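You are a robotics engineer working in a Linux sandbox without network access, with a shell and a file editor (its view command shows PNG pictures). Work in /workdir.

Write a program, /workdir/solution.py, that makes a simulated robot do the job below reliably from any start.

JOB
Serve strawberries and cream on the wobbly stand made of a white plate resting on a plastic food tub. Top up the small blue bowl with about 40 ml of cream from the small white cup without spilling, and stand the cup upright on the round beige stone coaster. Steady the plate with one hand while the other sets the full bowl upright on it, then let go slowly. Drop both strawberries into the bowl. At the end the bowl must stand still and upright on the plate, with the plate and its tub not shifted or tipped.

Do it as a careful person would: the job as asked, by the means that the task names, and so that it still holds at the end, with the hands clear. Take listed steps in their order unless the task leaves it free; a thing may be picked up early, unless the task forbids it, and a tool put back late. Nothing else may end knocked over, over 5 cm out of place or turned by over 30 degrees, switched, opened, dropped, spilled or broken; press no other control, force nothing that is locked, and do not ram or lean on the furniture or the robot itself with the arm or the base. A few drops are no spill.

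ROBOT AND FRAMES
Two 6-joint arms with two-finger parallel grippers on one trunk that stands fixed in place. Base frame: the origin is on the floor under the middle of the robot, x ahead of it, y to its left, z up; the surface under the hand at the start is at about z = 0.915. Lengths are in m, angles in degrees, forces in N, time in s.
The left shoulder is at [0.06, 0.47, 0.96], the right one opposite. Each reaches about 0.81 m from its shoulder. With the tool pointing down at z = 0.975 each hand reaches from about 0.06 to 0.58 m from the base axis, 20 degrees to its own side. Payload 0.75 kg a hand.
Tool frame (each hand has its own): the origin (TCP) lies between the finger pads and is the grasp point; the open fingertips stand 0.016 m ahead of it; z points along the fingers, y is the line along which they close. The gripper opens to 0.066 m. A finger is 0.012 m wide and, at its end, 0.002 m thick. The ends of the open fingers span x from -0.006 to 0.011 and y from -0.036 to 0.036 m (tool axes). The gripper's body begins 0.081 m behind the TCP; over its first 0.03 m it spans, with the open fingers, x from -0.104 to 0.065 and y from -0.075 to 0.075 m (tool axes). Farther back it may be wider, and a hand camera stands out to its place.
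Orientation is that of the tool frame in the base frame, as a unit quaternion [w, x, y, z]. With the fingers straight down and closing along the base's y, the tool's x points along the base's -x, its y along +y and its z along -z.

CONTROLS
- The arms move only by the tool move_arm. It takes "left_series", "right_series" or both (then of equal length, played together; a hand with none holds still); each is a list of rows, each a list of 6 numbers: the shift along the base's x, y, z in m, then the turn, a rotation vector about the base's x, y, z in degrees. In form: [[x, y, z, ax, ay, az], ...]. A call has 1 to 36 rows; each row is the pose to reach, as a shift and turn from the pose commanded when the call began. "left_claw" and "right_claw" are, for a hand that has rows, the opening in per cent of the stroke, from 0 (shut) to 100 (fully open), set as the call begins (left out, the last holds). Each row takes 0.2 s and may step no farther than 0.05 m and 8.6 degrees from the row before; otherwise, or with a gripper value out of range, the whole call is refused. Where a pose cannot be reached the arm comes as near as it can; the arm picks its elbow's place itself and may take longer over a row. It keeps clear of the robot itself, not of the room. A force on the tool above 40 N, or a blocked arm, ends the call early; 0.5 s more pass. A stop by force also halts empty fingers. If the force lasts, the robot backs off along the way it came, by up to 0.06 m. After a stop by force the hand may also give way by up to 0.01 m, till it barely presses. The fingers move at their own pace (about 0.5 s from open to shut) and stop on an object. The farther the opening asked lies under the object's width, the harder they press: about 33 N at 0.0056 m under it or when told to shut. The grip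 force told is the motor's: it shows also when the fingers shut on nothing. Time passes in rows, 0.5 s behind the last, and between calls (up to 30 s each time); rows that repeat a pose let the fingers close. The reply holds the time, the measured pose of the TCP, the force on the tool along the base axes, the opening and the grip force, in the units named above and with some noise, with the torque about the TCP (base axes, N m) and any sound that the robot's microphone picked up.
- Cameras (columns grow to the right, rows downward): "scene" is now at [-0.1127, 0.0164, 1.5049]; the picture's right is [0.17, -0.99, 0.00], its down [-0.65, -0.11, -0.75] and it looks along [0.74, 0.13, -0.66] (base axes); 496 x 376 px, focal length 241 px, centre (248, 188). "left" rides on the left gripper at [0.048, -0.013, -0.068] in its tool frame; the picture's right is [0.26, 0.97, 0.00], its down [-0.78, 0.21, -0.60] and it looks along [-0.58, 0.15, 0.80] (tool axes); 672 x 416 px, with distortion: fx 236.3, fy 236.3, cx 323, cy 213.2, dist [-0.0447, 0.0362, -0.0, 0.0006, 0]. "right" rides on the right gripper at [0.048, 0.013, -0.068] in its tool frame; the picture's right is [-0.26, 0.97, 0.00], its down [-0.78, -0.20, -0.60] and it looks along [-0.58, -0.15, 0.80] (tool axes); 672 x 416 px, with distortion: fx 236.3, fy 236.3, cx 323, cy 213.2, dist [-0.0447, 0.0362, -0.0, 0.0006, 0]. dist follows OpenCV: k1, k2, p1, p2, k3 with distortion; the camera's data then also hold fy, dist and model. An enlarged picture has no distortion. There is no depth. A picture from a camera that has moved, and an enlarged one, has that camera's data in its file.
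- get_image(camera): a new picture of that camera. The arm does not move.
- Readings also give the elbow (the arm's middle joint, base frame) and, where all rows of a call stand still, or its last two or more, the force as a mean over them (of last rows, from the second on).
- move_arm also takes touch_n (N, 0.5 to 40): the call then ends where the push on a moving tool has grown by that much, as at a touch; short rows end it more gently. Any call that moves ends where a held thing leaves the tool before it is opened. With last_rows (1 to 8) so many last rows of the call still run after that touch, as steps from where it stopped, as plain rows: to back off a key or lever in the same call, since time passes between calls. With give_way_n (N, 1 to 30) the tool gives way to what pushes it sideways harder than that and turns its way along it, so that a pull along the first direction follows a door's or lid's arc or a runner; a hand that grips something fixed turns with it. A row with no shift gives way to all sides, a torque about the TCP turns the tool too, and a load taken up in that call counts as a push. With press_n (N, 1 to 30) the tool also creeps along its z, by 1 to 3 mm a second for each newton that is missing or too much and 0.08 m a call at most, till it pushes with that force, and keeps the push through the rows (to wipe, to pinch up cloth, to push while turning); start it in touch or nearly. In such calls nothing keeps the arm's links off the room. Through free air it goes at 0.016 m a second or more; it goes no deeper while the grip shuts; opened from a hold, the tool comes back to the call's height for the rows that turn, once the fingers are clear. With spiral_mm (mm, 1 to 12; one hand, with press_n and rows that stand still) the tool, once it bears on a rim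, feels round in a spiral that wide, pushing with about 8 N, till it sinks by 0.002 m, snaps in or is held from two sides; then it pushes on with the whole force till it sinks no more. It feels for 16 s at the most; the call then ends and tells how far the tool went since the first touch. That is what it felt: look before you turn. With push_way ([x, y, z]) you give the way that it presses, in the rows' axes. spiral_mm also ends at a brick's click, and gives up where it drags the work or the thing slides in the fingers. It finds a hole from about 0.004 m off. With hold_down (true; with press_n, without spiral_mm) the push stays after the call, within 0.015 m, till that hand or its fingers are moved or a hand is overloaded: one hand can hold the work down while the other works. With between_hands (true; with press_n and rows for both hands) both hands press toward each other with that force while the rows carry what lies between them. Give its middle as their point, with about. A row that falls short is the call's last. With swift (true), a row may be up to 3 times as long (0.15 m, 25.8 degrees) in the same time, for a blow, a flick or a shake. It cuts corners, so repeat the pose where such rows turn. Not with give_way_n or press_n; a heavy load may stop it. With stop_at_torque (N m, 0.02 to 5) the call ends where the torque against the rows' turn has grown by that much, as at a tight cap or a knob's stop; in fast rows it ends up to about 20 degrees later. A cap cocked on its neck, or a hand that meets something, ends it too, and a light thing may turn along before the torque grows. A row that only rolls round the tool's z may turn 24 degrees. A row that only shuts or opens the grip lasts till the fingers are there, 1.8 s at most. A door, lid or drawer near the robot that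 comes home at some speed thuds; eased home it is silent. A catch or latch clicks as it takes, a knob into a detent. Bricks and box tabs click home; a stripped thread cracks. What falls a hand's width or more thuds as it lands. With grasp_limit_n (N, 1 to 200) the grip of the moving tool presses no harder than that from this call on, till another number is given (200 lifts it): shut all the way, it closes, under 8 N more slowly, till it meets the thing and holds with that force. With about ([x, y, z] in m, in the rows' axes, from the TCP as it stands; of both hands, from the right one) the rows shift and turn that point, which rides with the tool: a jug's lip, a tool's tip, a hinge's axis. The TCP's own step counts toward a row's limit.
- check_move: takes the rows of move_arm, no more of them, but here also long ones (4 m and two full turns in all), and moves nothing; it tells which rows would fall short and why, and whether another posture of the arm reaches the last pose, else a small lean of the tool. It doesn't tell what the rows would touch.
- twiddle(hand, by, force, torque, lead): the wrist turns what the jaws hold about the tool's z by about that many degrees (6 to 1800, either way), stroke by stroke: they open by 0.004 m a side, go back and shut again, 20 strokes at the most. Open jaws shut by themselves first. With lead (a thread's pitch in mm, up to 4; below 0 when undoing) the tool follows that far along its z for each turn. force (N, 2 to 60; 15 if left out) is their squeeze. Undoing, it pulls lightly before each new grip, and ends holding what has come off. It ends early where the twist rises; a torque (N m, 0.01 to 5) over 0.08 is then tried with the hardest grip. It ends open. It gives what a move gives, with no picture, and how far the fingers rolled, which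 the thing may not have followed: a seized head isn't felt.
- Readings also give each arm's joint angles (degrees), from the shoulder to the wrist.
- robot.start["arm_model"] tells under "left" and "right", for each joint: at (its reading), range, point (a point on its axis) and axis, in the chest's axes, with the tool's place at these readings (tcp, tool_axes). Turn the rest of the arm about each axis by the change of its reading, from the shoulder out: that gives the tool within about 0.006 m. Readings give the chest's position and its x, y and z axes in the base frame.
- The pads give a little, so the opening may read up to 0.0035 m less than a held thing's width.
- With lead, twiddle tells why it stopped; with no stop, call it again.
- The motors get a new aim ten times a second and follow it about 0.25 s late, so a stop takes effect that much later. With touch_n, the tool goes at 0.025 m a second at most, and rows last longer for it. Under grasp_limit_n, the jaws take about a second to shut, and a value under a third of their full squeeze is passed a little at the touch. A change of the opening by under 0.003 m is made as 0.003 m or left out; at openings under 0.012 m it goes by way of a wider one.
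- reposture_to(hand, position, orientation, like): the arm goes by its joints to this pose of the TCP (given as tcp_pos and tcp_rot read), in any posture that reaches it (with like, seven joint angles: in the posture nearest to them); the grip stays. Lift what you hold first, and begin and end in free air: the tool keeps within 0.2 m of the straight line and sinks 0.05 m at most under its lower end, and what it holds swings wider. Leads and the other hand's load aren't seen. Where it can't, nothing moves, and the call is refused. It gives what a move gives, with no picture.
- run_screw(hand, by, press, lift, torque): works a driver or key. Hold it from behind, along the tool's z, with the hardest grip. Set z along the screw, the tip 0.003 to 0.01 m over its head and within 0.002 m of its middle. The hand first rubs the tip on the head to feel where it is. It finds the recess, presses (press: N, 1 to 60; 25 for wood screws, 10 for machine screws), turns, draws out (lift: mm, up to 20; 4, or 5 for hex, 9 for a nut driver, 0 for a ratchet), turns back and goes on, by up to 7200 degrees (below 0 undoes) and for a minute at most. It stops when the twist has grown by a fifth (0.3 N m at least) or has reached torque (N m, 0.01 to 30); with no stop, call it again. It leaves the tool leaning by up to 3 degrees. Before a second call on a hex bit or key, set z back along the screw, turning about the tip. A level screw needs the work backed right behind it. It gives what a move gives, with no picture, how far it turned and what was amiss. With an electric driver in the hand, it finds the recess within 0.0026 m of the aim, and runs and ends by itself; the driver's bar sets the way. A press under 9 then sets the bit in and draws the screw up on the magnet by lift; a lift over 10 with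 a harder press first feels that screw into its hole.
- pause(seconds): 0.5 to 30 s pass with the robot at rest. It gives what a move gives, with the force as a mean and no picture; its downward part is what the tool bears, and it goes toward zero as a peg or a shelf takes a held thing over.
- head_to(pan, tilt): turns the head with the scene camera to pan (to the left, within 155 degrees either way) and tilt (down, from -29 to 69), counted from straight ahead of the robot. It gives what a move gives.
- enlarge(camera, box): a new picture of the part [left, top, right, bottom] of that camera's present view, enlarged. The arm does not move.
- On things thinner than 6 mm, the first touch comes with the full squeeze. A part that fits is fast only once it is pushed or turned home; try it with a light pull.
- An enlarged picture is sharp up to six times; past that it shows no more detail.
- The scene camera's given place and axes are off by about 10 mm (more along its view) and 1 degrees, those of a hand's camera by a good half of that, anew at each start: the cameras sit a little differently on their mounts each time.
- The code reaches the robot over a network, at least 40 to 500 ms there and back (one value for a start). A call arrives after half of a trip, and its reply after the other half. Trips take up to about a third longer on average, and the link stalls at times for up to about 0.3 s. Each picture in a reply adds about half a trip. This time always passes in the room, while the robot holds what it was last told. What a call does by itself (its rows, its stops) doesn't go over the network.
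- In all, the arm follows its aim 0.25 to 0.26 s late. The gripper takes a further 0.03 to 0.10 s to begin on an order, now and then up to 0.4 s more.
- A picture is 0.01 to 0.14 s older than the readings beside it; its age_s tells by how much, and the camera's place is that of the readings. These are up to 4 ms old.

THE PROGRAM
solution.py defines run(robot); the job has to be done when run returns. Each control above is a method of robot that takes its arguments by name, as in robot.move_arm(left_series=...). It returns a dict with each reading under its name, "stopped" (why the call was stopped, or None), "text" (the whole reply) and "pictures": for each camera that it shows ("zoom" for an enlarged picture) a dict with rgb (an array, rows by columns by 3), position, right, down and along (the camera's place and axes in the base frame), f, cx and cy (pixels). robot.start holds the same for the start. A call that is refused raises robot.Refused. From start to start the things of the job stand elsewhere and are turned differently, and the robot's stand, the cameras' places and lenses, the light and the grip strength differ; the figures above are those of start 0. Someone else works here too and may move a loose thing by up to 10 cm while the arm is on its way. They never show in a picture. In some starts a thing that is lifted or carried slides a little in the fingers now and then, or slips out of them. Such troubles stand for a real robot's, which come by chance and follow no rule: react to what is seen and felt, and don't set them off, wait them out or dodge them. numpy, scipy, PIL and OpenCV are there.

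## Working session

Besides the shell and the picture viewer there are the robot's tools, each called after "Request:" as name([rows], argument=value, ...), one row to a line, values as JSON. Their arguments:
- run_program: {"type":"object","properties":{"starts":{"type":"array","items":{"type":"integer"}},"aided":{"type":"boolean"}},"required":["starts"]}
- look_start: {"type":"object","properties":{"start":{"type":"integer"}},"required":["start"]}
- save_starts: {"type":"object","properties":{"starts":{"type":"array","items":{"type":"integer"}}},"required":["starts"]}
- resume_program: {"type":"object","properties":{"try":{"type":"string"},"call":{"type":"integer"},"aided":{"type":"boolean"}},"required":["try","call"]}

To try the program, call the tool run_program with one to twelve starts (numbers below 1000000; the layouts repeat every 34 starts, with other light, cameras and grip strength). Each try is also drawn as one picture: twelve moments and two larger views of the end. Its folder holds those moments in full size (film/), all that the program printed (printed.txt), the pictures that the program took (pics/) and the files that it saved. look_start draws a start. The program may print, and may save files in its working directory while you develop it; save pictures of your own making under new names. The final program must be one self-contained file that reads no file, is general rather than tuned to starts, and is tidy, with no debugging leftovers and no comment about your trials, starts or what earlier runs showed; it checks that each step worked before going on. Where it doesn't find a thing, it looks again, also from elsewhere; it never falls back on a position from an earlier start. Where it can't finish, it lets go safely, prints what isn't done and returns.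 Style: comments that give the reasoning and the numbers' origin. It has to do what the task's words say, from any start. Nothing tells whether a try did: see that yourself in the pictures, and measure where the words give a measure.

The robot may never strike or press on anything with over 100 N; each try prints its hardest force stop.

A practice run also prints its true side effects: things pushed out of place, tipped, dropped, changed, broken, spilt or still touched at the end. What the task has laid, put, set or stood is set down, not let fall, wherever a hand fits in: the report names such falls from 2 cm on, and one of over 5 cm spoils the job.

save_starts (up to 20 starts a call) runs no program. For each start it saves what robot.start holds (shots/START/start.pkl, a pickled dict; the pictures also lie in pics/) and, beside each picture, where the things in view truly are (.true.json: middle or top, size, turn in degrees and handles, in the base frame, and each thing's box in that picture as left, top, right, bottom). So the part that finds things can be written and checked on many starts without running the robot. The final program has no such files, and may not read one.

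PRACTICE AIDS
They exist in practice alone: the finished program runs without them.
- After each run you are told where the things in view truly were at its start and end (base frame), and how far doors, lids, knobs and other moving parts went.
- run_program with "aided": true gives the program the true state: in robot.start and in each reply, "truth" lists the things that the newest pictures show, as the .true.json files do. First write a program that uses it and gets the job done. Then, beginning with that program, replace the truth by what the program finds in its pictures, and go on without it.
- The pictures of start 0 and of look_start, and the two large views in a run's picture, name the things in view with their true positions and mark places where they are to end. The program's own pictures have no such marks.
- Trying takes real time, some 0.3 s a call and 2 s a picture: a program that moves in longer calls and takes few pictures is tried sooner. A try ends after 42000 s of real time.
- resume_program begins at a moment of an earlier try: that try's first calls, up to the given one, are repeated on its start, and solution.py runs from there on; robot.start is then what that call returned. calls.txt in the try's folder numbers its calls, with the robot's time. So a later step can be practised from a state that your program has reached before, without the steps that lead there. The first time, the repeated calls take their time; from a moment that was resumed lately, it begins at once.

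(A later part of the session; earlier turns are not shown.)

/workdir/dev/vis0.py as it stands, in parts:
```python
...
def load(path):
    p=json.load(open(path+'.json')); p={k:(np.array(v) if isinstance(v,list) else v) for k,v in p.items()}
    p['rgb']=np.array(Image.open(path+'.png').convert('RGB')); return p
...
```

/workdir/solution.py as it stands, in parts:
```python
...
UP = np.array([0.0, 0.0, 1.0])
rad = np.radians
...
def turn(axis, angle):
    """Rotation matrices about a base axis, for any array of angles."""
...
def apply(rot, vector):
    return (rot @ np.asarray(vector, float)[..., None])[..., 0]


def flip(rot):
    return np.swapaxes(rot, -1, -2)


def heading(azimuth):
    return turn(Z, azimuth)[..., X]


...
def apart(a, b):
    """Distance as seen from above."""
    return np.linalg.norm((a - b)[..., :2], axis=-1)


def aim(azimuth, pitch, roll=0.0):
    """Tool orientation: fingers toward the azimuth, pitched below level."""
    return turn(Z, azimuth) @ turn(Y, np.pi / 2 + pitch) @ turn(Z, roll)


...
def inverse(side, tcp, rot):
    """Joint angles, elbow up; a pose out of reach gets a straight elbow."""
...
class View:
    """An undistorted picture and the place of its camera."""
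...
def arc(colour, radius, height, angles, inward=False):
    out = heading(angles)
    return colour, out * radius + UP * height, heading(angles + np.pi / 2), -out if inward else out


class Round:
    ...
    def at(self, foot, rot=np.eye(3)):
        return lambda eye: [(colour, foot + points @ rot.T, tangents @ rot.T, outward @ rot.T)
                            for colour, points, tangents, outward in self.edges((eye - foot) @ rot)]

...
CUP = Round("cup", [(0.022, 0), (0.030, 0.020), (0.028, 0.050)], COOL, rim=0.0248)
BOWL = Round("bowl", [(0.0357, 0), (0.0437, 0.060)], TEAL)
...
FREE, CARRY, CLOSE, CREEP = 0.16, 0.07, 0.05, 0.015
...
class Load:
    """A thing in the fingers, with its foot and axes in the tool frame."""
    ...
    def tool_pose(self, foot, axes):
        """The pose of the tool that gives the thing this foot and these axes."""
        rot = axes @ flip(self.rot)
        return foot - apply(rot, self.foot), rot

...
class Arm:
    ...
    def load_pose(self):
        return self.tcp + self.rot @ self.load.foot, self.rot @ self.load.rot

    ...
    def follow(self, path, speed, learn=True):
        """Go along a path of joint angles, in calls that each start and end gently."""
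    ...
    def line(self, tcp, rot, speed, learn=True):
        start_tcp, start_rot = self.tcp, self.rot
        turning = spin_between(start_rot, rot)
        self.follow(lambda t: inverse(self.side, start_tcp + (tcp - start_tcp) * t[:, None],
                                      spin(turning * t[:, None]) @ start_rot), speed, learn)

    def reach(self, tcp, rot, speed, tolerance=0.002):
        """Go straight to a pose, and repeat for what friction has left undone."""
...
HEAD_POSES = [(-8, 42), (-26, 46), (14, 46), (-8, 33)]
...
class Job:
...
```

View /workdir/start0/pics/000_scene.png

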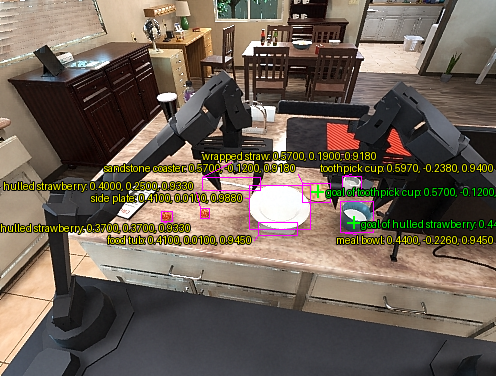

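```bash
cd /workdir; ls runs/009_start16 | head -100 | tr '\n' ' '; echo; cut -c1-170 runs/009_start16/log.txt | sed -n '40,260p'; nproc
```

```text
calls.txt f001_measure_plate.jpg f002_measure_plate.jpg f003_measure_bowl.jpg f004_measure_cup.jpg f005_measure_coast.jpg f006_measure_straw.jpg f007_measure_straw.jpg f008_measure_straw.jpg f009_measure_straw.jpg f010_measure_straw.jpg f011_measure_straw.jpg f012_measure_straw.jpg f013_measure_straw.jpg f014_measure_straw.jpg f015_measure_straw.jpg f016_measure_straw.jpg f017_measure_straw.jpg f018_measure_straw.jpg f019_measure_straw.jpg f020_measure_straw.jpg f021_measure_straw.jpg f022_measure_straw.jpg f023_measure_straw.jpg f024_find_television.jpg f025_levels.jpg f026_calibrate.jpg f027_sight_plate.jpg f028_sight_cup.jpg f029_sight_cup.jpg f030_sight_cup.jpg f031_check_load.jpg f032_check_load.jpg f033_check_load.jpg f034_sight_bowl.jpg f035_sight_bowl.jpg f036_levels.jpg f037_levels.jpg f038_levels.jpg f039_levels.jpg f040_levels.jpg f041_levels.jpg f042_levels.jpg f043_levels.jpg f044_levels.jpg f045_levels.jpg f046_levels.jpg f047_levels.jpg f048_levels.jpg f049_levels.jpg f050_levels.jpg f051_levels.jpg f052_levels.jpg f053_levels.jpg f054_levels.jpg f055_levels.jpg f056_levels.jpg f057_check_load.jpg f058_sight_coast.jpg f059_sight_coast.jpg f060_sight_cup.jpg f061_calibrate.jpg f062_sight_straw.jpg f063_sight_plate.jpg film film.png log.txt pics printed.txt solution.py 
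[  51.8 c60]   f026 calibrate sup 1.00 seen 1.00 d [  5.7  -1.9 -15. ] [ 0.2 -0.1 -0.1]
[  51.8 c61]   f027 sight_plate sup 0.74 seen 0.71 d [21.6  2.5  1.3] [ 0.8 -0.9 -1.6]
[  51.8 c61]     r error [21.6  2.5  1.3] [ 0.8 -0.9 -1.6] tcp [ 415.5  -26.  1131.2]
[  51.8 c61] == take_cup
[  54.5 c62]     grip r (0.066,) -> 0.066 0.1
[  54.5 c62] == approach right cup   
[  60.8 c63]     travel r q [ 44.  40.  46. -39.  87.  81.] miss [-0.5  3.4 -1.4] lead [[-0.1, -1.5, -0.4, -0.5, -0.3, 0.1], [0.2, -0.6, 0.4, -0.0, 0.1, 0.5]]
[  60.8 c64]   f028 sight_cup sup 0.95 seen 1.00 d [-2.7 10.8  2.7] [-1.2 -1.8 -1.3]
[  60.8 c64]     r error [18.8 13.3  4. ] [-0.4 -2.7 -2.8] tcp [ 546.8 -161.6 1018.2]
[  64.0 c65]     line r to [ 568.6 -189.5  990.1] [-37.  50.] miss [ -1.4   0.7 -10.2] [-0.5  0.7 -0.1]
[  65.5 c66]     line r to [ 568.6 -189.5  990.1] [-37.  50.] miss [-0.3  0.  -7.5] [-0.6  0.9  0.2]
[  67.0 c67]     line r to [ 568.6 -189.5  990.1] [-37.  50.] miss [ 0.2 -1.1 -6.1] [-0.5  0.4 -0.3]
[  68.2 c68]     line r to [ 568.6 -189.5  990.1] [-37.  50.] miss [ 0.1 -0.3 -1. ] [-0.1  0.1  0.1]
[  68.2 c69]   f029 sight_cup sup 0.94 seen 1.00 d [-0.8  0.  -0.3] [-0.3  0.2  0.5]
[  68.2 c69]     r error [18.1 13.3  3.7] [-0.7 -2.6 -2.3] tcp [ 567.4 -190.   989.1]
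[  70.5 c70]     line r to [ 581.4 -199.3  971. ] [-37.  50.] miss [-0.7 -0.   7.5] [ 0.4 -0.5 -0.3]
[  72.0 c71]     line r to [ 581.4 -199.3  971. ] [-37.  50.] miss [ 0.  -0.1  1.6] [ 0.2 -0.2 -0.2]
[  72.0 c72]   f030 sight_cup sup 0.87 seen 1.00 d [ 0.2 -0.1 -0.2] [-0.1  0.1 -0.2]
[  72.0 c72]     r error [18.3 13.2  3.5] [-0.8 -2.5 -2.5] tcp [ 580.8 -199.7  972.7]
[  74.4 c73]     line r to [ 596.7 -211.1  948. ] [-37.  50.] miss [ 0.  -0.2  0.5] [ 0.2 -0.1  0.1]
[  76.9 c74]       truth toothpick cup [ 581. -222.  940.] tilt 0
[  76.9 c74]     grip r (0,) -> 0.0561 33.7
[  76.9 c75]   f031 check_load sup 0.86 seen 0.70 d [ 0.2 -0.6  0.5] [1.3 1.  2.6]
[  76.9 c75]     load True [21.   0.3 24.9] foot [ 596.4 -211.2  915.7] axis [-0.3  1.1]
[  79.7 c76]       truth toothpick cup [ 580. -223.  976.] tilt 1
[  79.7 c76]     line r to [ 596.4 -212.2  988.3] [-39.  51.] miss [-0.5 -0.  -3.8] [ 0.   0.2 -0.4]
[  79.7 c77]   f032 check_load sup 0.89 seen 0.70 d [ 0.1  0.1 -0.4] [-0.6 -0.2 -1.3]
[  79.7 c77]     load True [20.9  0.4 25.2] foot [ 595.3 -211.4  952. ] axis [ 0.2 -0.6]
[  79.7 c77] == pour
[  81.8 c78]       truth toothpick cup [ 578. -222.  975.] tilt 1
[  81.8 c78]     line r to [ 595.2 -212.4  984.7] [-40.  51.] miss [-0.3  0.4 -1.4] [0.2 0.4 0. ]
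[  87.7 c79]       truth toothpick cup [ 547. -151. 1033.] tilt 2
[  93.5 c80]       truth toothpick cup [ 449. -130. 1058.] tilt 3
[  99.4 c81]       truth toothpick cup [ 292. -156. 1026.] tilt 3
[  99.4 c82]   f033 check_load sup 0.63 seen 0.70 d [-6.8  3.4  7.2] [ 1.5 -0.2 -1. ]
[  99.4 c82]     load True [27.8 -2.  18. ] foot [ 314.1 -152.9 1011. ] axis [ 1.3 -0.5]
[  99.4 c83]   f034 sight_bowl sup 0.88 seen 0.56 d [-10.8  -9.4  -6.5] [0.9 1.9 1.7]
[  99.4 c83]     r error [ 7.5  3.8 -3.1] [ 0.1 -0.6 -0.8] tcp [ 302.8 -152.4 1036.1]
[ 102.2 c84]       truth toothpick cup [ 301. -137. 1005.] tilt 3
[ 102.2 c84]     line r to [ 309.9 -133.2 1016.5] [79. 51.] miss [-0.2 -1.4 -2.1] [-0.4 -0.2  0.3]
[ 103.5 c85]       truth toothpick cup [ 301. -134. 1007.] tilt 2
[ 103.5 c85]     line r to [ 309.9 -133.2 1016.5] [79. 51.] miss [-0.2  1.3  0.1] [ 0.   0.1 -0.2]
[ 103.5 c86]   f035 sight_bowl sup 0.79 seen 0.46 d [ 2.7  4.  -1.7] [-0.6  0.8  0.7]
[ 103.5 c86]     r error [10.2  7.8 -4.7] [-0.5  0.2 -0.1] tcp [ 313.8 -126.8 1015.2]
[ 105.3 c87]       truth toothpick cup [ 298. -139. 1010.] tilt 2
[ 105.3 c87]     line r to [ 309.9 -133.2 1016.5] [79. 51.] miss [-0.1  0.3  1.1] [-0.  -0.1  0.3]
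[ 110.2 c88]       truth toothpick cup [ 301. -151. 1013.] tilt 24
[ 112.9 c89]       truth toothpick cup [ 301. -150. 1013.] tilt 24
[ 112.9 c90]   f036 levels sup 0.63 seen 0.78 d [4.3 0.3 2.8] 
[ 112.9 c90]     levels 24 [ nan  nan  nan  nan  nan  nan  nan 36.  28.1 28.  28.6 27.9 28.  28.  27.4]
[ 112.9 c90]     gauge 0.8 level 27.5
[ 115.9 c91]       truth toothpick cup [ 301. -153. 1013.] tilt 33
[ 118.6 c92]       truth toothpick cup [ 302. -152. 1014.] tilt 33
[ 118.6 c93]   f037 levels sup 0.60 seen 0.78 d [4.5 0.3 2.5] 
[ 118.6 c93]     levels 24 [ nan  nan  nan  nan  nan  nan  nan 36.3 28.3 28.4 28.9 28.2 28.1 28.  27.3]
[ 118.6 c93]     gauge 2.4 level 27.86
[ 121.6 c94]       truth toothpick cup [ 301. -154. 1014.] tilt 42
[ 124.2 c95]       truth toothpick cup [ 301. -153. 1014.] tilt 42
[ 124.2 c96]   f038 levels sup 0.61 seen 0.77 d [4.3 0.3 2.7] 
[ 124.2 c96]     levels 24 [ nan  nan  nan  nan  nan  nan  nan 29.6 29.7 29.5 50.9 33.2 49.8 29.7 28.8]
[ 124.2 c96]     gauge 8.9 level 29.33
[ 127.2 c97]       truth toothpick cup [ 301. -154. 1013.] tilt 51
[ 129.9 c98]       truth toothpick cup [ 302. -154. 1014.] tilt 51
[ 129.9 c99]       truth toothpick cup [ 302. -153. 1014.] tilt 51
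[ 129.9 c99]   f039 levels sup 0.67 seen 0.72 d [4.6 0.2 2.3] 
[ 129.9 c99]     levels 15 [ nan  nan  nan  nan  nan  nan  nan  nan  nan  nan 51.1 32.2 49.8 32.6 32.1]
[ 129.9 c99]     gauge 20.7 level 31.95
[ 132.5 c100]       truth toothpick cup [ 301. -154. 1013.] tilt 58
[ 135.2 c101]       truth toothpick cup [ 301. -153. 1014.] tilt 57
[ 135.2 c102]   f040 levels sup 0.65 seen 0.68 d [5.2 0.  1.1] 
[ 135.2 c102]     levels 9 [ nan  nan  nan  nan  nan  nan  nan  nan  nan  nan  nan  nan 55.1 34.5 33.6]
[ 135.2 c102]     gauge 28.3 level 33.63
[ 137.6 c103]       truth toothpick cup [ 301. -154. 1012.] tilt 61
[ 140.2 c104]       truth toothpick cup [ 301. -154. 1013.] tilt 61
[ 140.2 c105]   f041 levels sup 0.61 seen 0.66 d [ 5.4 -0.   0.6] 
[ 140.2 c105]     levels 4 [ nan  nan  nan  nan  nan  nan  nan  nan  nan  nan  nan  nan  nan  nan 45.9]
[ 140.2 c105]     gauge None level 33.63
[ 142.8 c106]       truth toothpick cup [ 299. -152. 1011.] tilt 51
[ 145.3 c107]       truth toothpick cup [ 301. -156. 1074.] tilt 52
[ 145.3 c107]     line r to [ 308.9 -140.8 1074.3] [-87.  79.] miss [ 0.4 -1.3  0.4] [-0.2 -0.2 -0.1]
[ 145.3 c108]   f042 levels sup 0.65 seen 1.00 d [ 0.4 -0.3  8.6] 
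[ 145.3 c108]     levels 45 [35.3 31.8 32.5 32.2 42.2 35.  49.1 45.7 33.2 45.2 51.4 53.4 53.6 33.9 34.2]
[ 145.3 c108]     gauge 27.6 level 33.48
[ 148.1 c109]       truth toothpick cup [ 300. -153. 1015.] tilt 51
[ 148.1 c109]     line r to [ 308.9 -140.8 1014.3] [-87.  79.] miss [-0.4  1.1  0.9] [ 0.6  0.3 -0.2]
[ 151.6 c110]       truth toothpick cup [ 301. -154. 1011.] tilt 65
[ 154.2 c112]   f043 levels sup 0.65 seen 0.63 d [ 5.4 -0.1  0.5] 
[ 154.2 c112]     levels 0 [nan nan nan nan nan nan nan nan nan nan nan nan nan nan nan]
[ 154.2 c112]     gauge None level 33.48
[ 156.8 c113]       truth toothpick cup [ 302. -154. 1011.] tilt 56
[ 159.3 c114]       truth toothpick cup [ 301. -155. 1074.] tilt 56
[ 159.3 c114]     line r to [ 309.  -140.6 1073.1] [-90.  75.] miss [ 0.7 -1.1  0.4] [-0.  -0.1 -0.1]
[ 159.3 c115]   f044 levels sup 0.67 seen 1.00 d [ 0.2 -0.2  8.9] 
[ 159.3 c115]     levels 45 [32.5 32.2 32.9 32.5 32.9 33.5 33.6 45.1 33.9 33.8 51.2 34.2 53.6 34.3 34.5]
[ 159.3 c115]     gauge 28.6 level 33.69
[ 162.1 c116]       truth toothpick cup [ 301. -155. 1011.] tilt 56
[ 162.1 c116]     line r to [ 309.  -140.6 1013.1] [-90.  75.] miss [-0.1 -0.3 -2.1] [-0.   0.3  0. ]
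[ 165.6 c117]       truth toothpick cup [ 300. -153. 1011.] tilt 69
[ 168.2 c119]   f045 levels sup 0.75 seen 0.59 d [ 5.8 -0.1  0. ] 
[ 168.2 c119]     levels 0 [nan nan nan nan nan nan nan nan nan nan nan nan nan nan nan]
[ 168.2 c119]     gauge None level 33.69
[ 170.8 c120]       truth toothpick cup [ 301. -155. 1012.] tilt 60
[ 173.3 c121]       truth toothpick cup [ 301. -154. 1073.] tilt 59
[ 173.3 c121]     line r to [ 309.  -140.3 1071.7] [-91.  71.] miss [ 0.3 -0.1  0.5] [ 0.1  0.1 -0.2]
[ 173.3 c122]   f046 levels sup 0.68 seen 1.00 d [ 0.1 -0.2  9.1] 
[ 173.3 c122]     levels 42 [33.  33.  33.6 33.1 33.6 34.2 34.  45.1 34.3 34.5 51.1 34.8 53.6 55.7  nan]
[ 173.3 c122]     gauge 31.7 level 34.36
[ 176.1 c123]       truth toothpick cup [ 300. -155. 1014.] tilt 59
[ 176.1 c123]     line r to [ 309.  -140.3 1011.7] [-91.  71.] miss [-1.1 -0.3  2.1] [ 0.6 -0.2 -0.4]
[ 179.3 c124]       truth toothpick cup [ 301. -153. 1012.] tilt 72
[ 182.0 c126]   f047 levels sup 0.58 seen 0.58 d [ 5.7 -0.3  0. ] 
[ 182.0 c126]     levels 0 [nan nan nan nan nan nan nan nan nan nan nan nan nan nan nan]
[ 182.0 c126]     gauge None level 34.36
[ 184.7 c127]       truth toothpick cup [ 301. -155. 1013.] tilt 62
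[ 187.2 c128]       truth toothpick cup [ 300. -155. 1073.] tilt 62
[ 187.2 c128]     line r to [ 309.  -140.  1070.7] [-92.  68.] miss [-0.1 -1.1  1.2] [ 0.1 -0.2 -0.1]
[ 187.2 c129]       truth toothpick cup [ 300. -156. 1073.] tilt 62
[ 187.2 c129]   f048 levels sup 0.66 seen 1.00 d [ 0.2 -0.3  9.1] 
[ 187.2 c129]     levels 44 [33.5 33.1 33.8 33.5 33.9 34.5 34.2 45.  34.5 34.8 51.1 42.  53.6 35.3 40.9]
[ 187.2 c129]     gauge 32.7 level 34.58
[ 190.0 c130]       truth toothpick cup [ 301. -155. 1010.] tilt 62
[ 190.0 c130]     line r to [ 309.  -140.  1010.7] [-92.  68.] miss [-0.1 -0.3 -2.2] [-0.   0.   0.2]
[ 193.3 c131]       truth toothpick cup [ 300. -151. 1012.] tilt 74
[ 195.9 c132]       truth toothpick cup [ 300. -150. 1012.] tilt 74
[ 195.9 c133]   f049 levels sup 0.73 seen 0.54 d [ 5.8 -0.2 -0. ] 
[ 195.9 c133]     levels 0 [nan nan nan nan nan nan nan nan nan nan nan nan nan nan nan]
[ 195.9 c133]     gauge None level 34.58
[ 198.5 c134]       truth toothpick cup [ 301. -154. 1013.] tilt 64
[ 201.0 c135]       truth toothpick cup [ 300. -155. 1071.] tilt 65
[ 201.0 c135]     line r to [ 309.1 -139.7 1069.8] [-93.  66.] miss [-0.1 -1.3 -0.8] [-0.1  0.   0. ]
[ 201.0 c136]   f050 levels sup 0.64 seen 0.99 d [ 0.2 -0.1  8.9] 
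[ 201.0 c136]     levels 45 [34.  33.6 34.5 34.  34.5 34.9 34.6 45.2 35.1 35.1 51.2 35.3 53.7 35.6 35.6]
[ 201.0 c136]     gauge 35.0 level 35.07
[ 203.8 c137]       truth toothpick cup [ 301. -153. 1011.] tilt 64
[ 203.8 c137]     line r to [ 309.1 -139.7 1009.8] [-93.  66.] miss [ 0.1  0.5 -0.8] [0.1 0.2 0.1]
[ 206.9 c138]       truth toothpick cup [ 300. -151. 1014.] tilt 76
[ 209.6 c140]   f051 levels sup 0.68 seen 0.54 d [ 5.8 -0.2 -0. ] 
[ 209.6 c140]     levels 0 [nan nan nan nan nan nan nan nan nan nan nan nan nan nan nan]
[ 209.6 c140]     gauge None level 35.07
[ 212.2 c141]       truth toothpick cup [ 301. -153. 1012.] tilt 66
[ 214.7 c142]       truth toothpick cup [ 301. -155. 1071.] tilt 66
[ 214.7 c142]     line r to [ 309.1 -139.5 1069.1] [-93.  64.] miss [ 1.2 -0.7 -0. ] [-0.1 -0.  -0. ]
[ 214.7 c143]   f052 levels sup 0.63 seen 0.99 d [ 0.1 -0.1  9.1] 
[ 214.7 c143]     levels 45 [34.4 33.9 34.7 34.3 34.7 35.3 35.2 45.2 35.3 45.5 51.2 35.4 53.6 35.6 35.5]
[ 214.7 c143]     gauge 36.6 level 35.42
[ 217.4 c144]       truth toothpick cup [ 299. -154. 1011.] tilt 66
[ 217.4 c144]     line r to [ 309.1 -139.5 1009.1] [-93.  64.] miss [-1.6 -0.   0.6] [ 0.4 -0.1 -0.1]
[ 220.6 c145]       truth toothpick cup [ 300. -151. 1015.] tilt 77
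[ 223.3 c147]   f053 levels sup 0.61 seen 0.54 d [ 5.5 -0.2  0.3] 
[ 223.3 c147]     levels 0 [nan nan nan nan nan nan nan nan nan nan nan nan nan nan nan]
[ 223.3 c147]     gauge None level 35.42
[ 225.8 c148]       truth toothpick cup [ 300. -154. 1012.] tilt 67
[ 228.3 c149]       truth toothpick cup [ 300. -156. 1071.] tilt 67
[ 228.3 c149]     line r to [ 309.1 -139.3 1068.6] [-93.  63.] miss [ 0.6 -2.   0. ] [ 0.1 -0.2 -0. ]
[ 228.3 c150]       truth toothpick cup [ 300. -155. 1071.] tilt 67
[ 228.3 c150]   f054 levels sup 0.62 seen 0.97 d [ 0.6 -0.3  8.2] 
[ 228.3 c150]     levels 45 [34.6 34.1 35.  34.5 35.1 35.6 48.4 45.3 42.3 45.5 51.5 51.1 53.9 36.3 42.5]
[ 228.3 c150]     gauge 38.1 level 35.74
[ 231.1 c151]       truth toothpick cup [ 301. -152. 1009.] tilt 67
[ 231.1 c151]     line r to [ 309.1 -139.3 1008.6] [-93.  63.] miss [ 0.5  1.4 -1.4] [-0.   0.  -0.1]
[ 234.2 c152]       truth toothpick cup [ 300. -151. 1016.] tilt 78
[ 236.8 c153]       truth toothpick cup [ 301. -151. 1016.] tilt 78
[ 236.8 c154]   f055 levels sup 0.71 seen 0.55 d [ 5.8 -0.2  0. ] 
[ 236.8 c154]     levels 0 [nan nan nan nan nan nan nan nan nan nan nan nan nan nan nan]
[ 236.8 c154]     gauge None level 35.74
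[ 239.4 c155]       truth toothpick cup [ 299. -154. 1011.] tilt 68
[ 241.9 c156]       truth toothpick cup [ 300. -154. 1070.] tilt 68
[ 241.9 c156]     line r to [ 309.1 -139.2 1068.2] [-93.  62.] miss [ 0.6 -0.9 -0.4] [-0.1  0.1 -0.1]
[ 241.9 c157]   f056 levels sup 0.62 seen 0.96 d [ 1.1 -0.5  7.3] 
[ 241.9 c157]     levels 45 [34.9 34.4 35.3 34.8 35.3 35.9 35.9 45.6 35.6 45.9 51.7 51.1 54.1 36.4 36.8]
[ 241.9 c157]     gauge 40.3 level 36.21
[ 244.7 c158]       truth toothpick cup [ 301. -154. 1011.] tilt 68
[ 244.7 c158]     line r to [ 309.1 -139.2 1008.2] [-93.  62.] miss [0.4 0.1 0.8] [ 0.3 -0.   0. ]
[ 249.8 c159]       truth toothpick cup [ 301. -153. 1017.] tilt 35
[ 254.8 c160]       truth toothpick cup [ 297. -140. 1011.] tilt 2
[ 256.5 c161]       truth toothpick cup [ 300. -140. 1031.] tilt 2
[ 256.5 c161]     line r to [ 309.9 -133.2 1036.5] [79. 51.] miss [ 1.  -0.8  2.2] [-0.3 -0.5  0.2]
[ 256.5 c161] == stand_cup
[ 256.5 c161] == set_down coaster   
[ 258.4 c162]       truth toothpick cup [ 299. -140. 1032.] tilt 2
[ 258.4 c162]     line r to [ 311.  -134.  1038.8] [80. 51.] miss [-1.1 -0.2  1.6] [0.  0.1 0.3]
[ 263.2 c163]       truth toothpick cup [ 450. -105. 1049.] tilt 2
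[ 268.1 c164]       truth toothpick cup [ 591. -106. 1004.] tilt 1
[ 268.1 c165]       truth toothpick cup [ 591. -106. 1005.] tilt 1
[ 268.1 c165]   f057 check_load sup 0.64 seen 0.68 d [12.4 -4.6 -8.2] [ 3.2 -2.3 -2.8]
[ 268.1 c165]     load True [16.3  4.8 25.4] foot [603.1 -96.6 978.8] axis [ 4.4 -3.5]
[ 268.1 c166]       truth toothpick cup [ 592. -106. 1005.] tilt 1
[ 268.1 c166]   f058 sight_coast sup 0.98 seen 0.43 d [10.   5.2  6.4] [ 0.5 -0.8  0.2]
[ 268.1 c166]     r error [20.1 13.   1.7] [ 0.  -0.6  0.1] tcp [ 611.6  -96.7 1015.4]
[ 271.6 c167]       truth toothpick cup [ 568. -122.  957.] tilt 6
[ 271.6 c167]     line r to [ 588.  -112.9  977.1] [15. 48.] miss [ -0.7   0.5 -10.5] [-0.5  1.  -0. ]
[ 273.1 c168]       truth toothpick cup [ 569. -123.  961.] tilt 6
[ 273.1 c168]     line r to [ 588.  -112.9  977.1] [15. 48.] miss [ 0.1 -0.5 -6.3] [-0.5  0.5 -0.1]
[ 274.4 c169]       truth toothpick cup [ 569. -121.  968.] tilt 6
[ 274.4 c169]     line r to [ 588.  -112.9  977.1] [15. 48.] miss [-0.1  0.9  0.7] [ 0.4 -0.2  0.3]
[ 274.4 c170]   f059 sight_coast sup 0.83 seen 0.54 d [1.2 1.6 0. ] [-0.4  0.5  0.7]
[ 274.4 c170]     r error [21.4 14.5  1.7] [-0.4 -0.1  0.8] tcp [ 589.8 -110.2  978.2]
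[ 276.6 c171]       truth toothpick cup [ 567. -124.  952.] tilt 6
[ 276.6 c171]     line r to [ 588.  -112.9  960.1] [15. 48.] miss [-0.5 -1.   1.5] [ 0.  -0.   0.1]
[ 276.6 c171] == touch_down right  
[ 278.3 c172]       truth toothpick cup [ 568. -123.  949.] tilt 6
[ 278.3 c172]     line r to [ 588.  -112.9  956.1] [15. 48.] miss [-0.2 -0.1  2.8] [ 0.1 -0.2 -0. ]
[ 280.0 c173]       truth toothpick cup [ 568. -122.  949.] tilt 6
[ 280.0 c173]     line r to [ 588.  -112.9  954.1] [15. 48.] miss [0.5 0.8 4.9] [ 0.2 -0.4  0. ]
[ 282.7 c174]       truth toothpick cup [ 571. -124.  947.] tilt 0
[ 282.7 c174]     grip r (0.066,) -> 0.0658 0.1
[ 282.7 c175]   f060 sight_cup sup 0.62 seen 0.86 d [ 2.2  5.7 -2.9] [ 0.5  1.1 -0.9]
[ 282.7 c175]     r error [23.6 20.3 -1.2] [ 0.1  0.9 -0.1] tcp [ 591.  -106.6  956.1]
[ 286.3 c176]     line r to [ 546.2 -118.5 1008.6] [15. 49.] miss [0.  0.5 3. ] [ 0.5 -0.2 -0.2]
[ 286.3 c176] == introduce left strawberry
[ 287.4 c177]     grip l (0.066,) -> 0.066 0.1
[ 291.3 c178]     travel l q [-12.  -9.  93.  -0.  91.   2.] miss [-0.2 -1.  -0. ] lead [[-0.2, -1.2, -0.8, -0.1, -0.5, -0.1], [0.2, 0.1, 0.0, 0.3, 0.0, 0.6]]
[ 291.3 c179]   f061 calibrate sup 1.00 seen 1.00 d [ 5.8 -2.3 -3.9] [-0.3 -0.   0.4]
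[ 291.3 c180]   f062 sight_straw sup 0.75 seen 1.00 d [2.9 4.8 8.3] [-1.7 -5.6 -0. ]
[ 291.3 c180]     l error [2.9 4.8 8.3] [-1.7 -5.6 -0. ] tcp [ 380.3  402.8 1108.9]
[ 291.3 c180] == steady_plate
[ 293.4 c181]     grip l (0.04,) -> 0.04 0.0
[ 299.4 c182]     travel l q [-16.  50.  42. -78. 103.   5.] miss [ 0.7 -0.9 -6. ] lead [[-0.2, -1.4, -0.6, -0.6, -0.4, 0.0], [0.2, -0.3, 0.1, 0.0, 0.1, 0.6]]
[ 299.4 c183]       truth lid [ 520. -540. 1001.] tilt 0
[ 299.4 c183]   f063 sight_plate sup 0.29 seen 0.80 d [20.2 35.3 20.6] [-8.7 -2.2  3.8]
[ 299.4 c183] TROUBLE in sight the left camera does not show the plate where it was
2
```

```bash
cd /workdir; cat sheet.py; R=runs/009_start16; python3 sheet.py a 3 0.8 $R/f001* $R/f002* $R/f003* $R/f025* $R/f031* $R/f033* $R/f034* $R/f035* $R/f038* $R/f039* $R/f041* $R/f056*; ls $R/pics | tail -50 | tr '\n' ' '; cat $R/printed.txt; ls $R/film
```

```text
import sys
from PIL import Image, ImageDraw
# usage: sheet.py out cols scale files...
out=sys.argv[1]; cols=int(sys.argv[2]); sc=float(sys.argv[3]); fs=sys.argv[4:]
ims=[Image.open(f).convert('RGB') for f in fs]
w=int(max(i.width for i in ims)*sc); h=int(max(i.height for i in ims)*sc)
rows=(len(ims)+cols-1)//cols
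W=Image.new('RGB',(w*cols,h*rows))
for k,(i,f) in enumerate(zip(ims,fs)):
    i=i.resize((int(i.width*sc),int(i.height*sc)),Image.LANCZOS)
    ImageDraw.Draw(i).text((3,3),f.split('/')[-1][:-4],fill=(255,255,0))
    W.paste(i,((k%cols)*w,(k//cols)*h))
W.save('/workdir/pics/'+out+'.png')
115_zoom.json 115_zoom.png 118_zoom.json 118_zoom.png 122_zoom.json 122_zoom.png 126_zoom.json 126_zoom.png 131_zoom.json 131_zoom.png 134_zoom.json 134_zoom.png 139_zoom.json 139_zoom.png 142_zoom.json 142_zoom.png 147_zoom.json 147_zoom.png 151_zoom.json 151_zoom.png 155_zoom.json 155_zoom.png 159_zoom.json 159_zoom.png 164_zoom.json 164_zoom.png 167_zoom.json 167_zoom.png 172_zoom.json 172_zoom.png 175_zoom.json 175_zoom.png 180_zoom.json 180_zoom.png 183_zoom.json 183_zoom.png 193_zoom.json 193_zoom.png 194_zoom.json 194_zoom.png 198_zoom.json 198_zoom.png 204_zoom.json 204_zoom.png 208_zoom.json 208_zoom.png 209_zoom.json 209_zoom.png 213_zoom.json 213_zoom.png e 1509, in run
    _run(_Robot(robot))
    ~~~~^^^^^^^^^^^^^^^
  File "solution.py", line 1418, in run
    job.steady_plate()
    ~~~~~~~~~~~~~~~~^^
  File "solution.py", line 1465, in new
    r = old(self, *a, **k)
  File "solution.py", line 1291, in steady_plate
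    self.scene.sight(arm, plate)
    ~~~~~~~~~~~~~~~~^^^^^^^^^^^^
  File "solution.py", line 1465, in new
    r = old(self, *a, **k)
  File "solution.py", line 1014, in sight
    raise Trouble(f"the {arm.side} camera does not show the {item.name} where it was")
<run_path>.Trouble: the left camera does not show the plate where it was

00_0s.png
01_15s.png
02_29s.png
03_39s.png
04_67s.png
05_88s.png
06_113s.png
07_138s.png
08_176s.png
09_210s.png
10_263s.png
11_300s.png
```

View /workdir/pics/a.png

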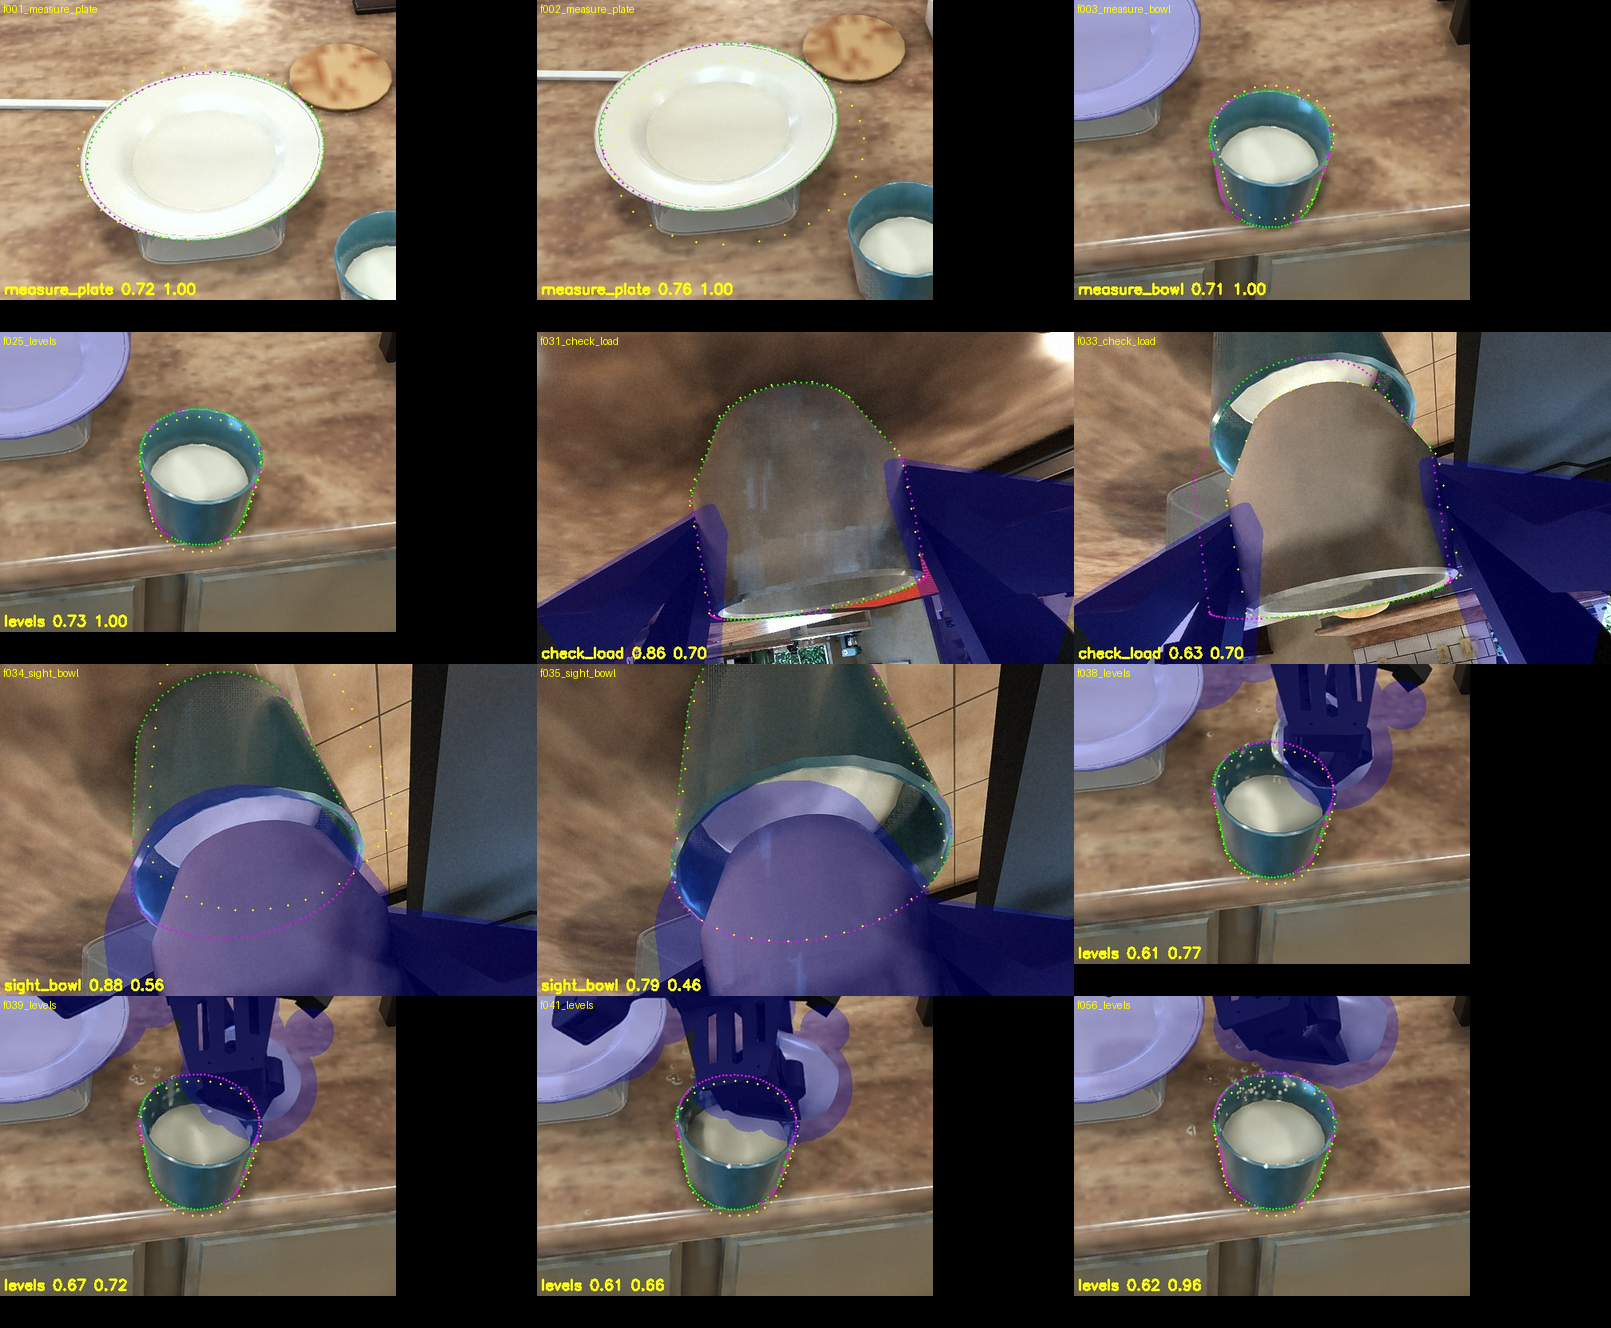

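```bash
cd /workdir; sed -n '95,125p' runs/009_start16/calls.txt | cut -c1-150; grep -n "located\|tv " runs/009_start16/log.txt | cut -c1-200; python3 - <<'E'
import json
d=json.load(open('shots/16/pics/000_scene.true.json')) if __import__('os').path.exists('shots/16/pics/000_scene.true.json') else None
import glob
print(glob.glob('shots/16/*')+glob.glob('shots/16/pics/*'))
d=json.load(open(glob.glob('shots/16/**/*scene*.true.json',recursive=True)[0]))
for t in (d if isinstance(d,list) else d.get('things',d)): print({k:t[k] for k in t if k in('name','centre','size','tilt')})
E
```

```text
95 124.2 s pause
96 124.4 s enlarge
97 127.2 s move_arm
98 129.9 s pause
99 130.1 s enlarge
100 132.5 s move_arm
101 135.2 s pause
102 135.3 s enlarge
103 137.6 s move_arm
104 140.2 s pause
105 140.4 s enlarge
106 142.8 s move_arm
107 145.3 s move_arm
108 145.5 s enlarge
109 148.1 s move_arm
110 151.6 s move_arm
111 154.2 s pause
112 154.4 s enlarge
113 156.8 s move_arm
114 159.3 s move_arm
115 159.5 s enlarge
116 162.1 s move_arm
117 165.6 s move_arm
118 168.2 s pause
119 168.4 s enlarge
120 170.8 s move_arm
121 173.3 s move_arm
122 173.5 s enlarge
123 176.1 s move_arm
124 179.3 s move_arm
125 182.0 s pause
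6:[  14.8 c11]     located plate [433.1  18.5 978. ] vs truth [23.1  8.5]
8:[  14.8 c13]     located bowl [ 315.5 -110.8  915. ] vs truth [13.5  9.2]
10:[  14.8 c15]     located cup [ 596.7 -211.1  915. ] vs truth [15.7  9.9]
12:[  14.8 c17]     located coaster [ 591.8 -109.4  915. ] vs truth [21.8 10.6]
22:[  28.5 c35]     located strawberry [390.1 395.5 915. ] vs truth [20.1 25.5]
32:[  38.4 c53]     located strawberry [419.2 270.4 915. ] vs truth [19.2 20.4]
34:[  38.4 c55]     tv [ -10.5 -308. ] head [  0.8 -12.7 -13.9] [ 0.2 -0.1  0.2]
['shots/16/start.pkl', 'shots/16/pics', 'shots/16/pics/000_scene.png', 'shots/16/pics/000_left.json', 'shots/16/pics/000_left.png', 'shots/16/pics/000_scene.json', 'shots/16/pics/000_scene.true.json', 'shots/16/pics/000_right.true.json', 'shots/16/pics/000_right.png', 'shots/16/pics/000_left.true.json', 'shots/16/pics/000_right.json']
{'name': 'toothpick cup', 'centre': [0.581, -0.221, 0.94], 'size': [0.06, 0.06, 0.05], 'tilt': 0}
{'name': 'meal bowl', 'centre': [0.302, -0.12, 0.945], 'size': [0.088, 0.084, 0.06], 'tilt': 0}
{'name': 'sandstone coaster', 'centre': [0.57, -0.12, 0.918], 'size': [0.099, 0.099, 0.007], 'tilt': 0}
{'name': 'side plate', 'centre': [0.41, 0.01, 0.988], 'size': [0.184, 0.184, 0.02], 'tilt': 0}
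{'name': 'hulled strawberry', 'centre': [0.37, 0.37, 0.933], 'size': [0.032, 0.032, 0.036], 'tilt': 0}
{'name': 'hulled strawberry', 'centre': [0.4, 0.25, 0.933], 'size': [0.032, 0.032, 0.036], 'tilt': 0}
{'name': 'bread roll', 'centre': [0.448, 0.58, 0.962]}
{'name': 'lid', 'centre': [0.41, 0.01, 0.973], 'size': [0.138, 0.11, 0.01], 'tilt': 0}
{'name': 'food tub', 'centre': [0.41, 0.01, 0.945], 'size': [0.128, 0.102, 0.059], 'tilt': 0}
{'name': 'crossword book', 'centre': [0.45, 0.585, 0.921], 'size': [0.23, 0.17, 0.013], 'tilt': 0}
{'name': 'coupon book', 'centre': [0.455, 0.615, 0.937], 'size': [0.17, 0.11, 0.018], 'tilt': 0}
```

```bash
cd /workdir; R=runs/009_start16; python3 sheet.py a 3 1.0 $R/film/06* $R/film/07* $R/film/08* $R/pics/115_zoom.png $R/pics/118_zoom.png $R/pics/183_zoom.png
```

```text
(no output)
```

View /workdir/pics/a.png

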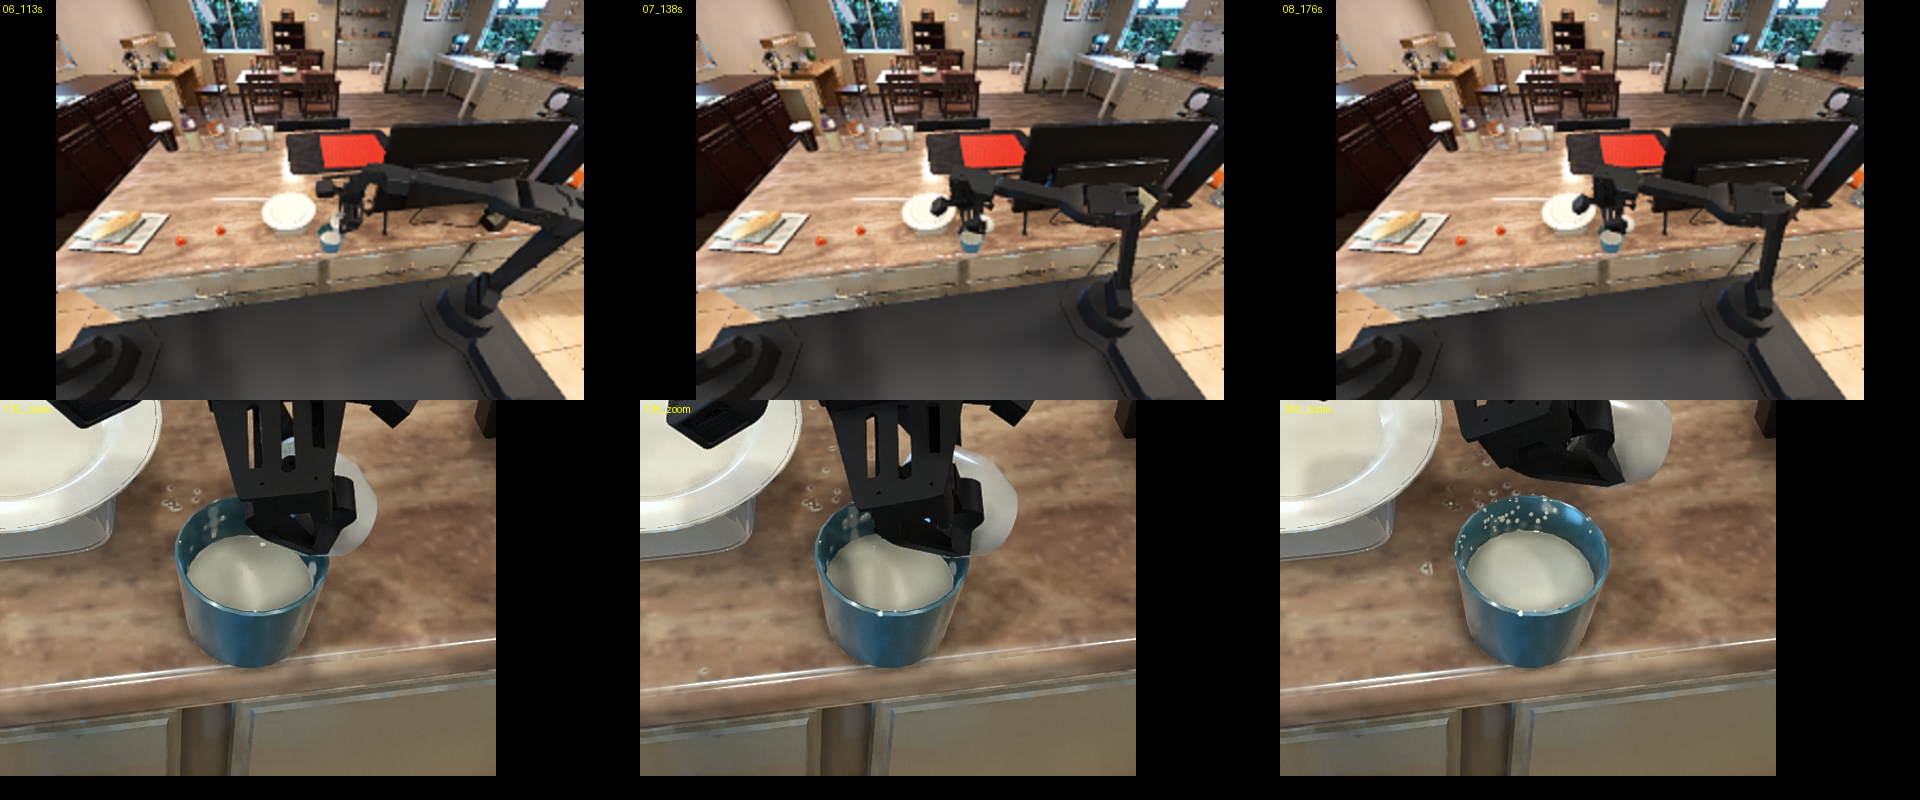

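```bash
cd /workdir/dev; cat > x_pour.py <<'E'

# ---- experiment: pour from a resumed state
import time
np.set_printoptions(precision=1, suppress=True, linewidth=200)
def pose2(load, top, azimuth, tilt, short, gap):
    tilt = np.asarray(tilt, float)
    axes = turn(Z, azimuth) @ turn(Y, tilt)
    prof = np.array([np.interp(np.linspace(0, .05, 16), CUP.profile[:, 1], CUP.profile[:, 0]), np.linspace(0, .05, 16)]).T
    skin = np.concatenate([arc(None, r, z, np.arange(24) * np.pi / 12)[1] for r, z in prof] + [arc(None, r, 0, np.arange(24) * np.pi / 12)[1] for r in (.007, .014)]) - [CUP.top_radius, 0, CUP.height]
    pts = skin @ flip(axes) - short * heading(azimuth)
    off = np.abs(apart(pts, 0) - BOWL.top_radius + .001) - .001
    need = np.where(off < gap, np.sqrt(np.maximum(gap ** 2 - np.maximum(off, 0) ** 2, 0)) - pts[..., Z], -1).max(-1)
    lip = top - short * heading(azimuth) + UP * np.maximum(need, .004)[..., None]
    return load.tool_pose(lip - apply(axes, [CUP.top_radius, 0, CUP.height]), axes), need
class R2:
    def __init__(s, robot):
        s._r = robot; s.Refused = robot.Refused
        s.start = dict(robot.start); s.start['pictures'] = {}
        for side in ('left', 'right'):
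            r = robot.get_image(camera=side); s.start['pictures'][side] = r['pictures'][side]; s.truth = {t['name']: t for t in r['truth']} if side == 'left' else {**s.truth, **{t['name']: t for t in r['truth']}}
    def __getattr__(s, name):
        def call(*a, **k):
            r = getattr(s._r, name)(*a, **k); s.t = r['time']
            s.truth.update({t['name']: t for t in r.get('truth') or []}); return r
        return call
def run(robot):
    t0 = time.time()
    robot = R2(robot)
    job = Job(robot); arm, left, scene = job.right, job.left, job.scene
    job.head.angles = HEAD_POSES[0]; job.head.whole = View(robot.get_image(camera="scene")["pictures"]["scene"])
    arm.error[3:] = rad([-0.5, 0.2, -0.1])
    arm.load = Load(scene.cup, np.array([.0209, .0004, .0252]), aim(0, rad(50)).T)
    foot, axes = arm.load_pose()
    arm.error[:3] = np.array(robot.truth['toothpick cup']['centre']) - (foot + axes[:, Z] * .025)
    print('error', arm.error[:3] * 1000)
    bowl = np.array([.302, -.12, .915]); top = bowl + UP * .06
    scene.bowl.foot = bowl + [.0135, .0092, 0]
    job.head.error = np.array([.0008, -.0127, -.0139, *rad([.2, -.1, .2])])
    def shot(obs=True):
        job.head.look(scene.bowl.model, 0.04)
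        if obs and OBSERVE: left.look(BOWL.at(bowl + UP * .02), 0.05)
    if OBSERVE:
        left.line(np.array([.25, .3, 1.12]), aim(rad(-50), rad(75)), FREE)
        left.line(np.array([.23, .04, 1.04]), aim(rad(-65), rad(65)), FREE)
    az = rad(79)
    P = lambda t: pose2(arm.load, top, az, t, SHORT, GAP)[0]
    print('need', pose2(arm.load, top, az, rad([0, 15, 25, 35, 45, 55, 65, 75, 85]), SHORT, GAP)[1] * 1000)
    arm.reach(*P(0.0), CLOSE)
    tilt = 0.0
    for goal, speed, wait, look in STEPS:
        a, b = tilt, rad(goal)
        arm.follow(lambda t: inverse(arm.side, *P(a + (b - a) * t)), speed); tilt = b
        c = robot.truth['toothpick cup']; tl = rad(c['tilt'])
        lip = np.array(c['centre']) + turn(Z, az) @ turn(Y, tl) @ [.028, 0, .025] - top
        print(f'{robot.t:.1f} goal', goal, 'tilt', c['tilt'], 'lip (along, across, up)', turn(Z, -az) @ lip * 1000, 'real', round(time.time() - t0))
        if look: shot()
        if wait: robot.pause(seconds=wait)
    arm.line(arm.tcp + UP * .03 - .07 * heading(az), arm.rot, CARRY)
    shot()
    print('real', round(time.time() - t0))
E
cat > xb.sh <<'E'
#!/bin/bash
# xb.sh experiment.py "PARAMS"
cd /workdir/dev; (cat p[1-5]_*.py $1; echo "$2") > ../solution.py; python3 -m py_compile ../solution.py; rm -rf ../__pycache__
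E
chmod +x xb.sh; ./xb.sh x_pour.py "OBSERVE=True; SHORT=.020; GAP=.006; STEPS=[(28,.07,0,False),(44,.03,0,True),(56,.03,0,True),(68,.03,2,True),(20,.08,0,False)]"
```

```text
(no output)
```

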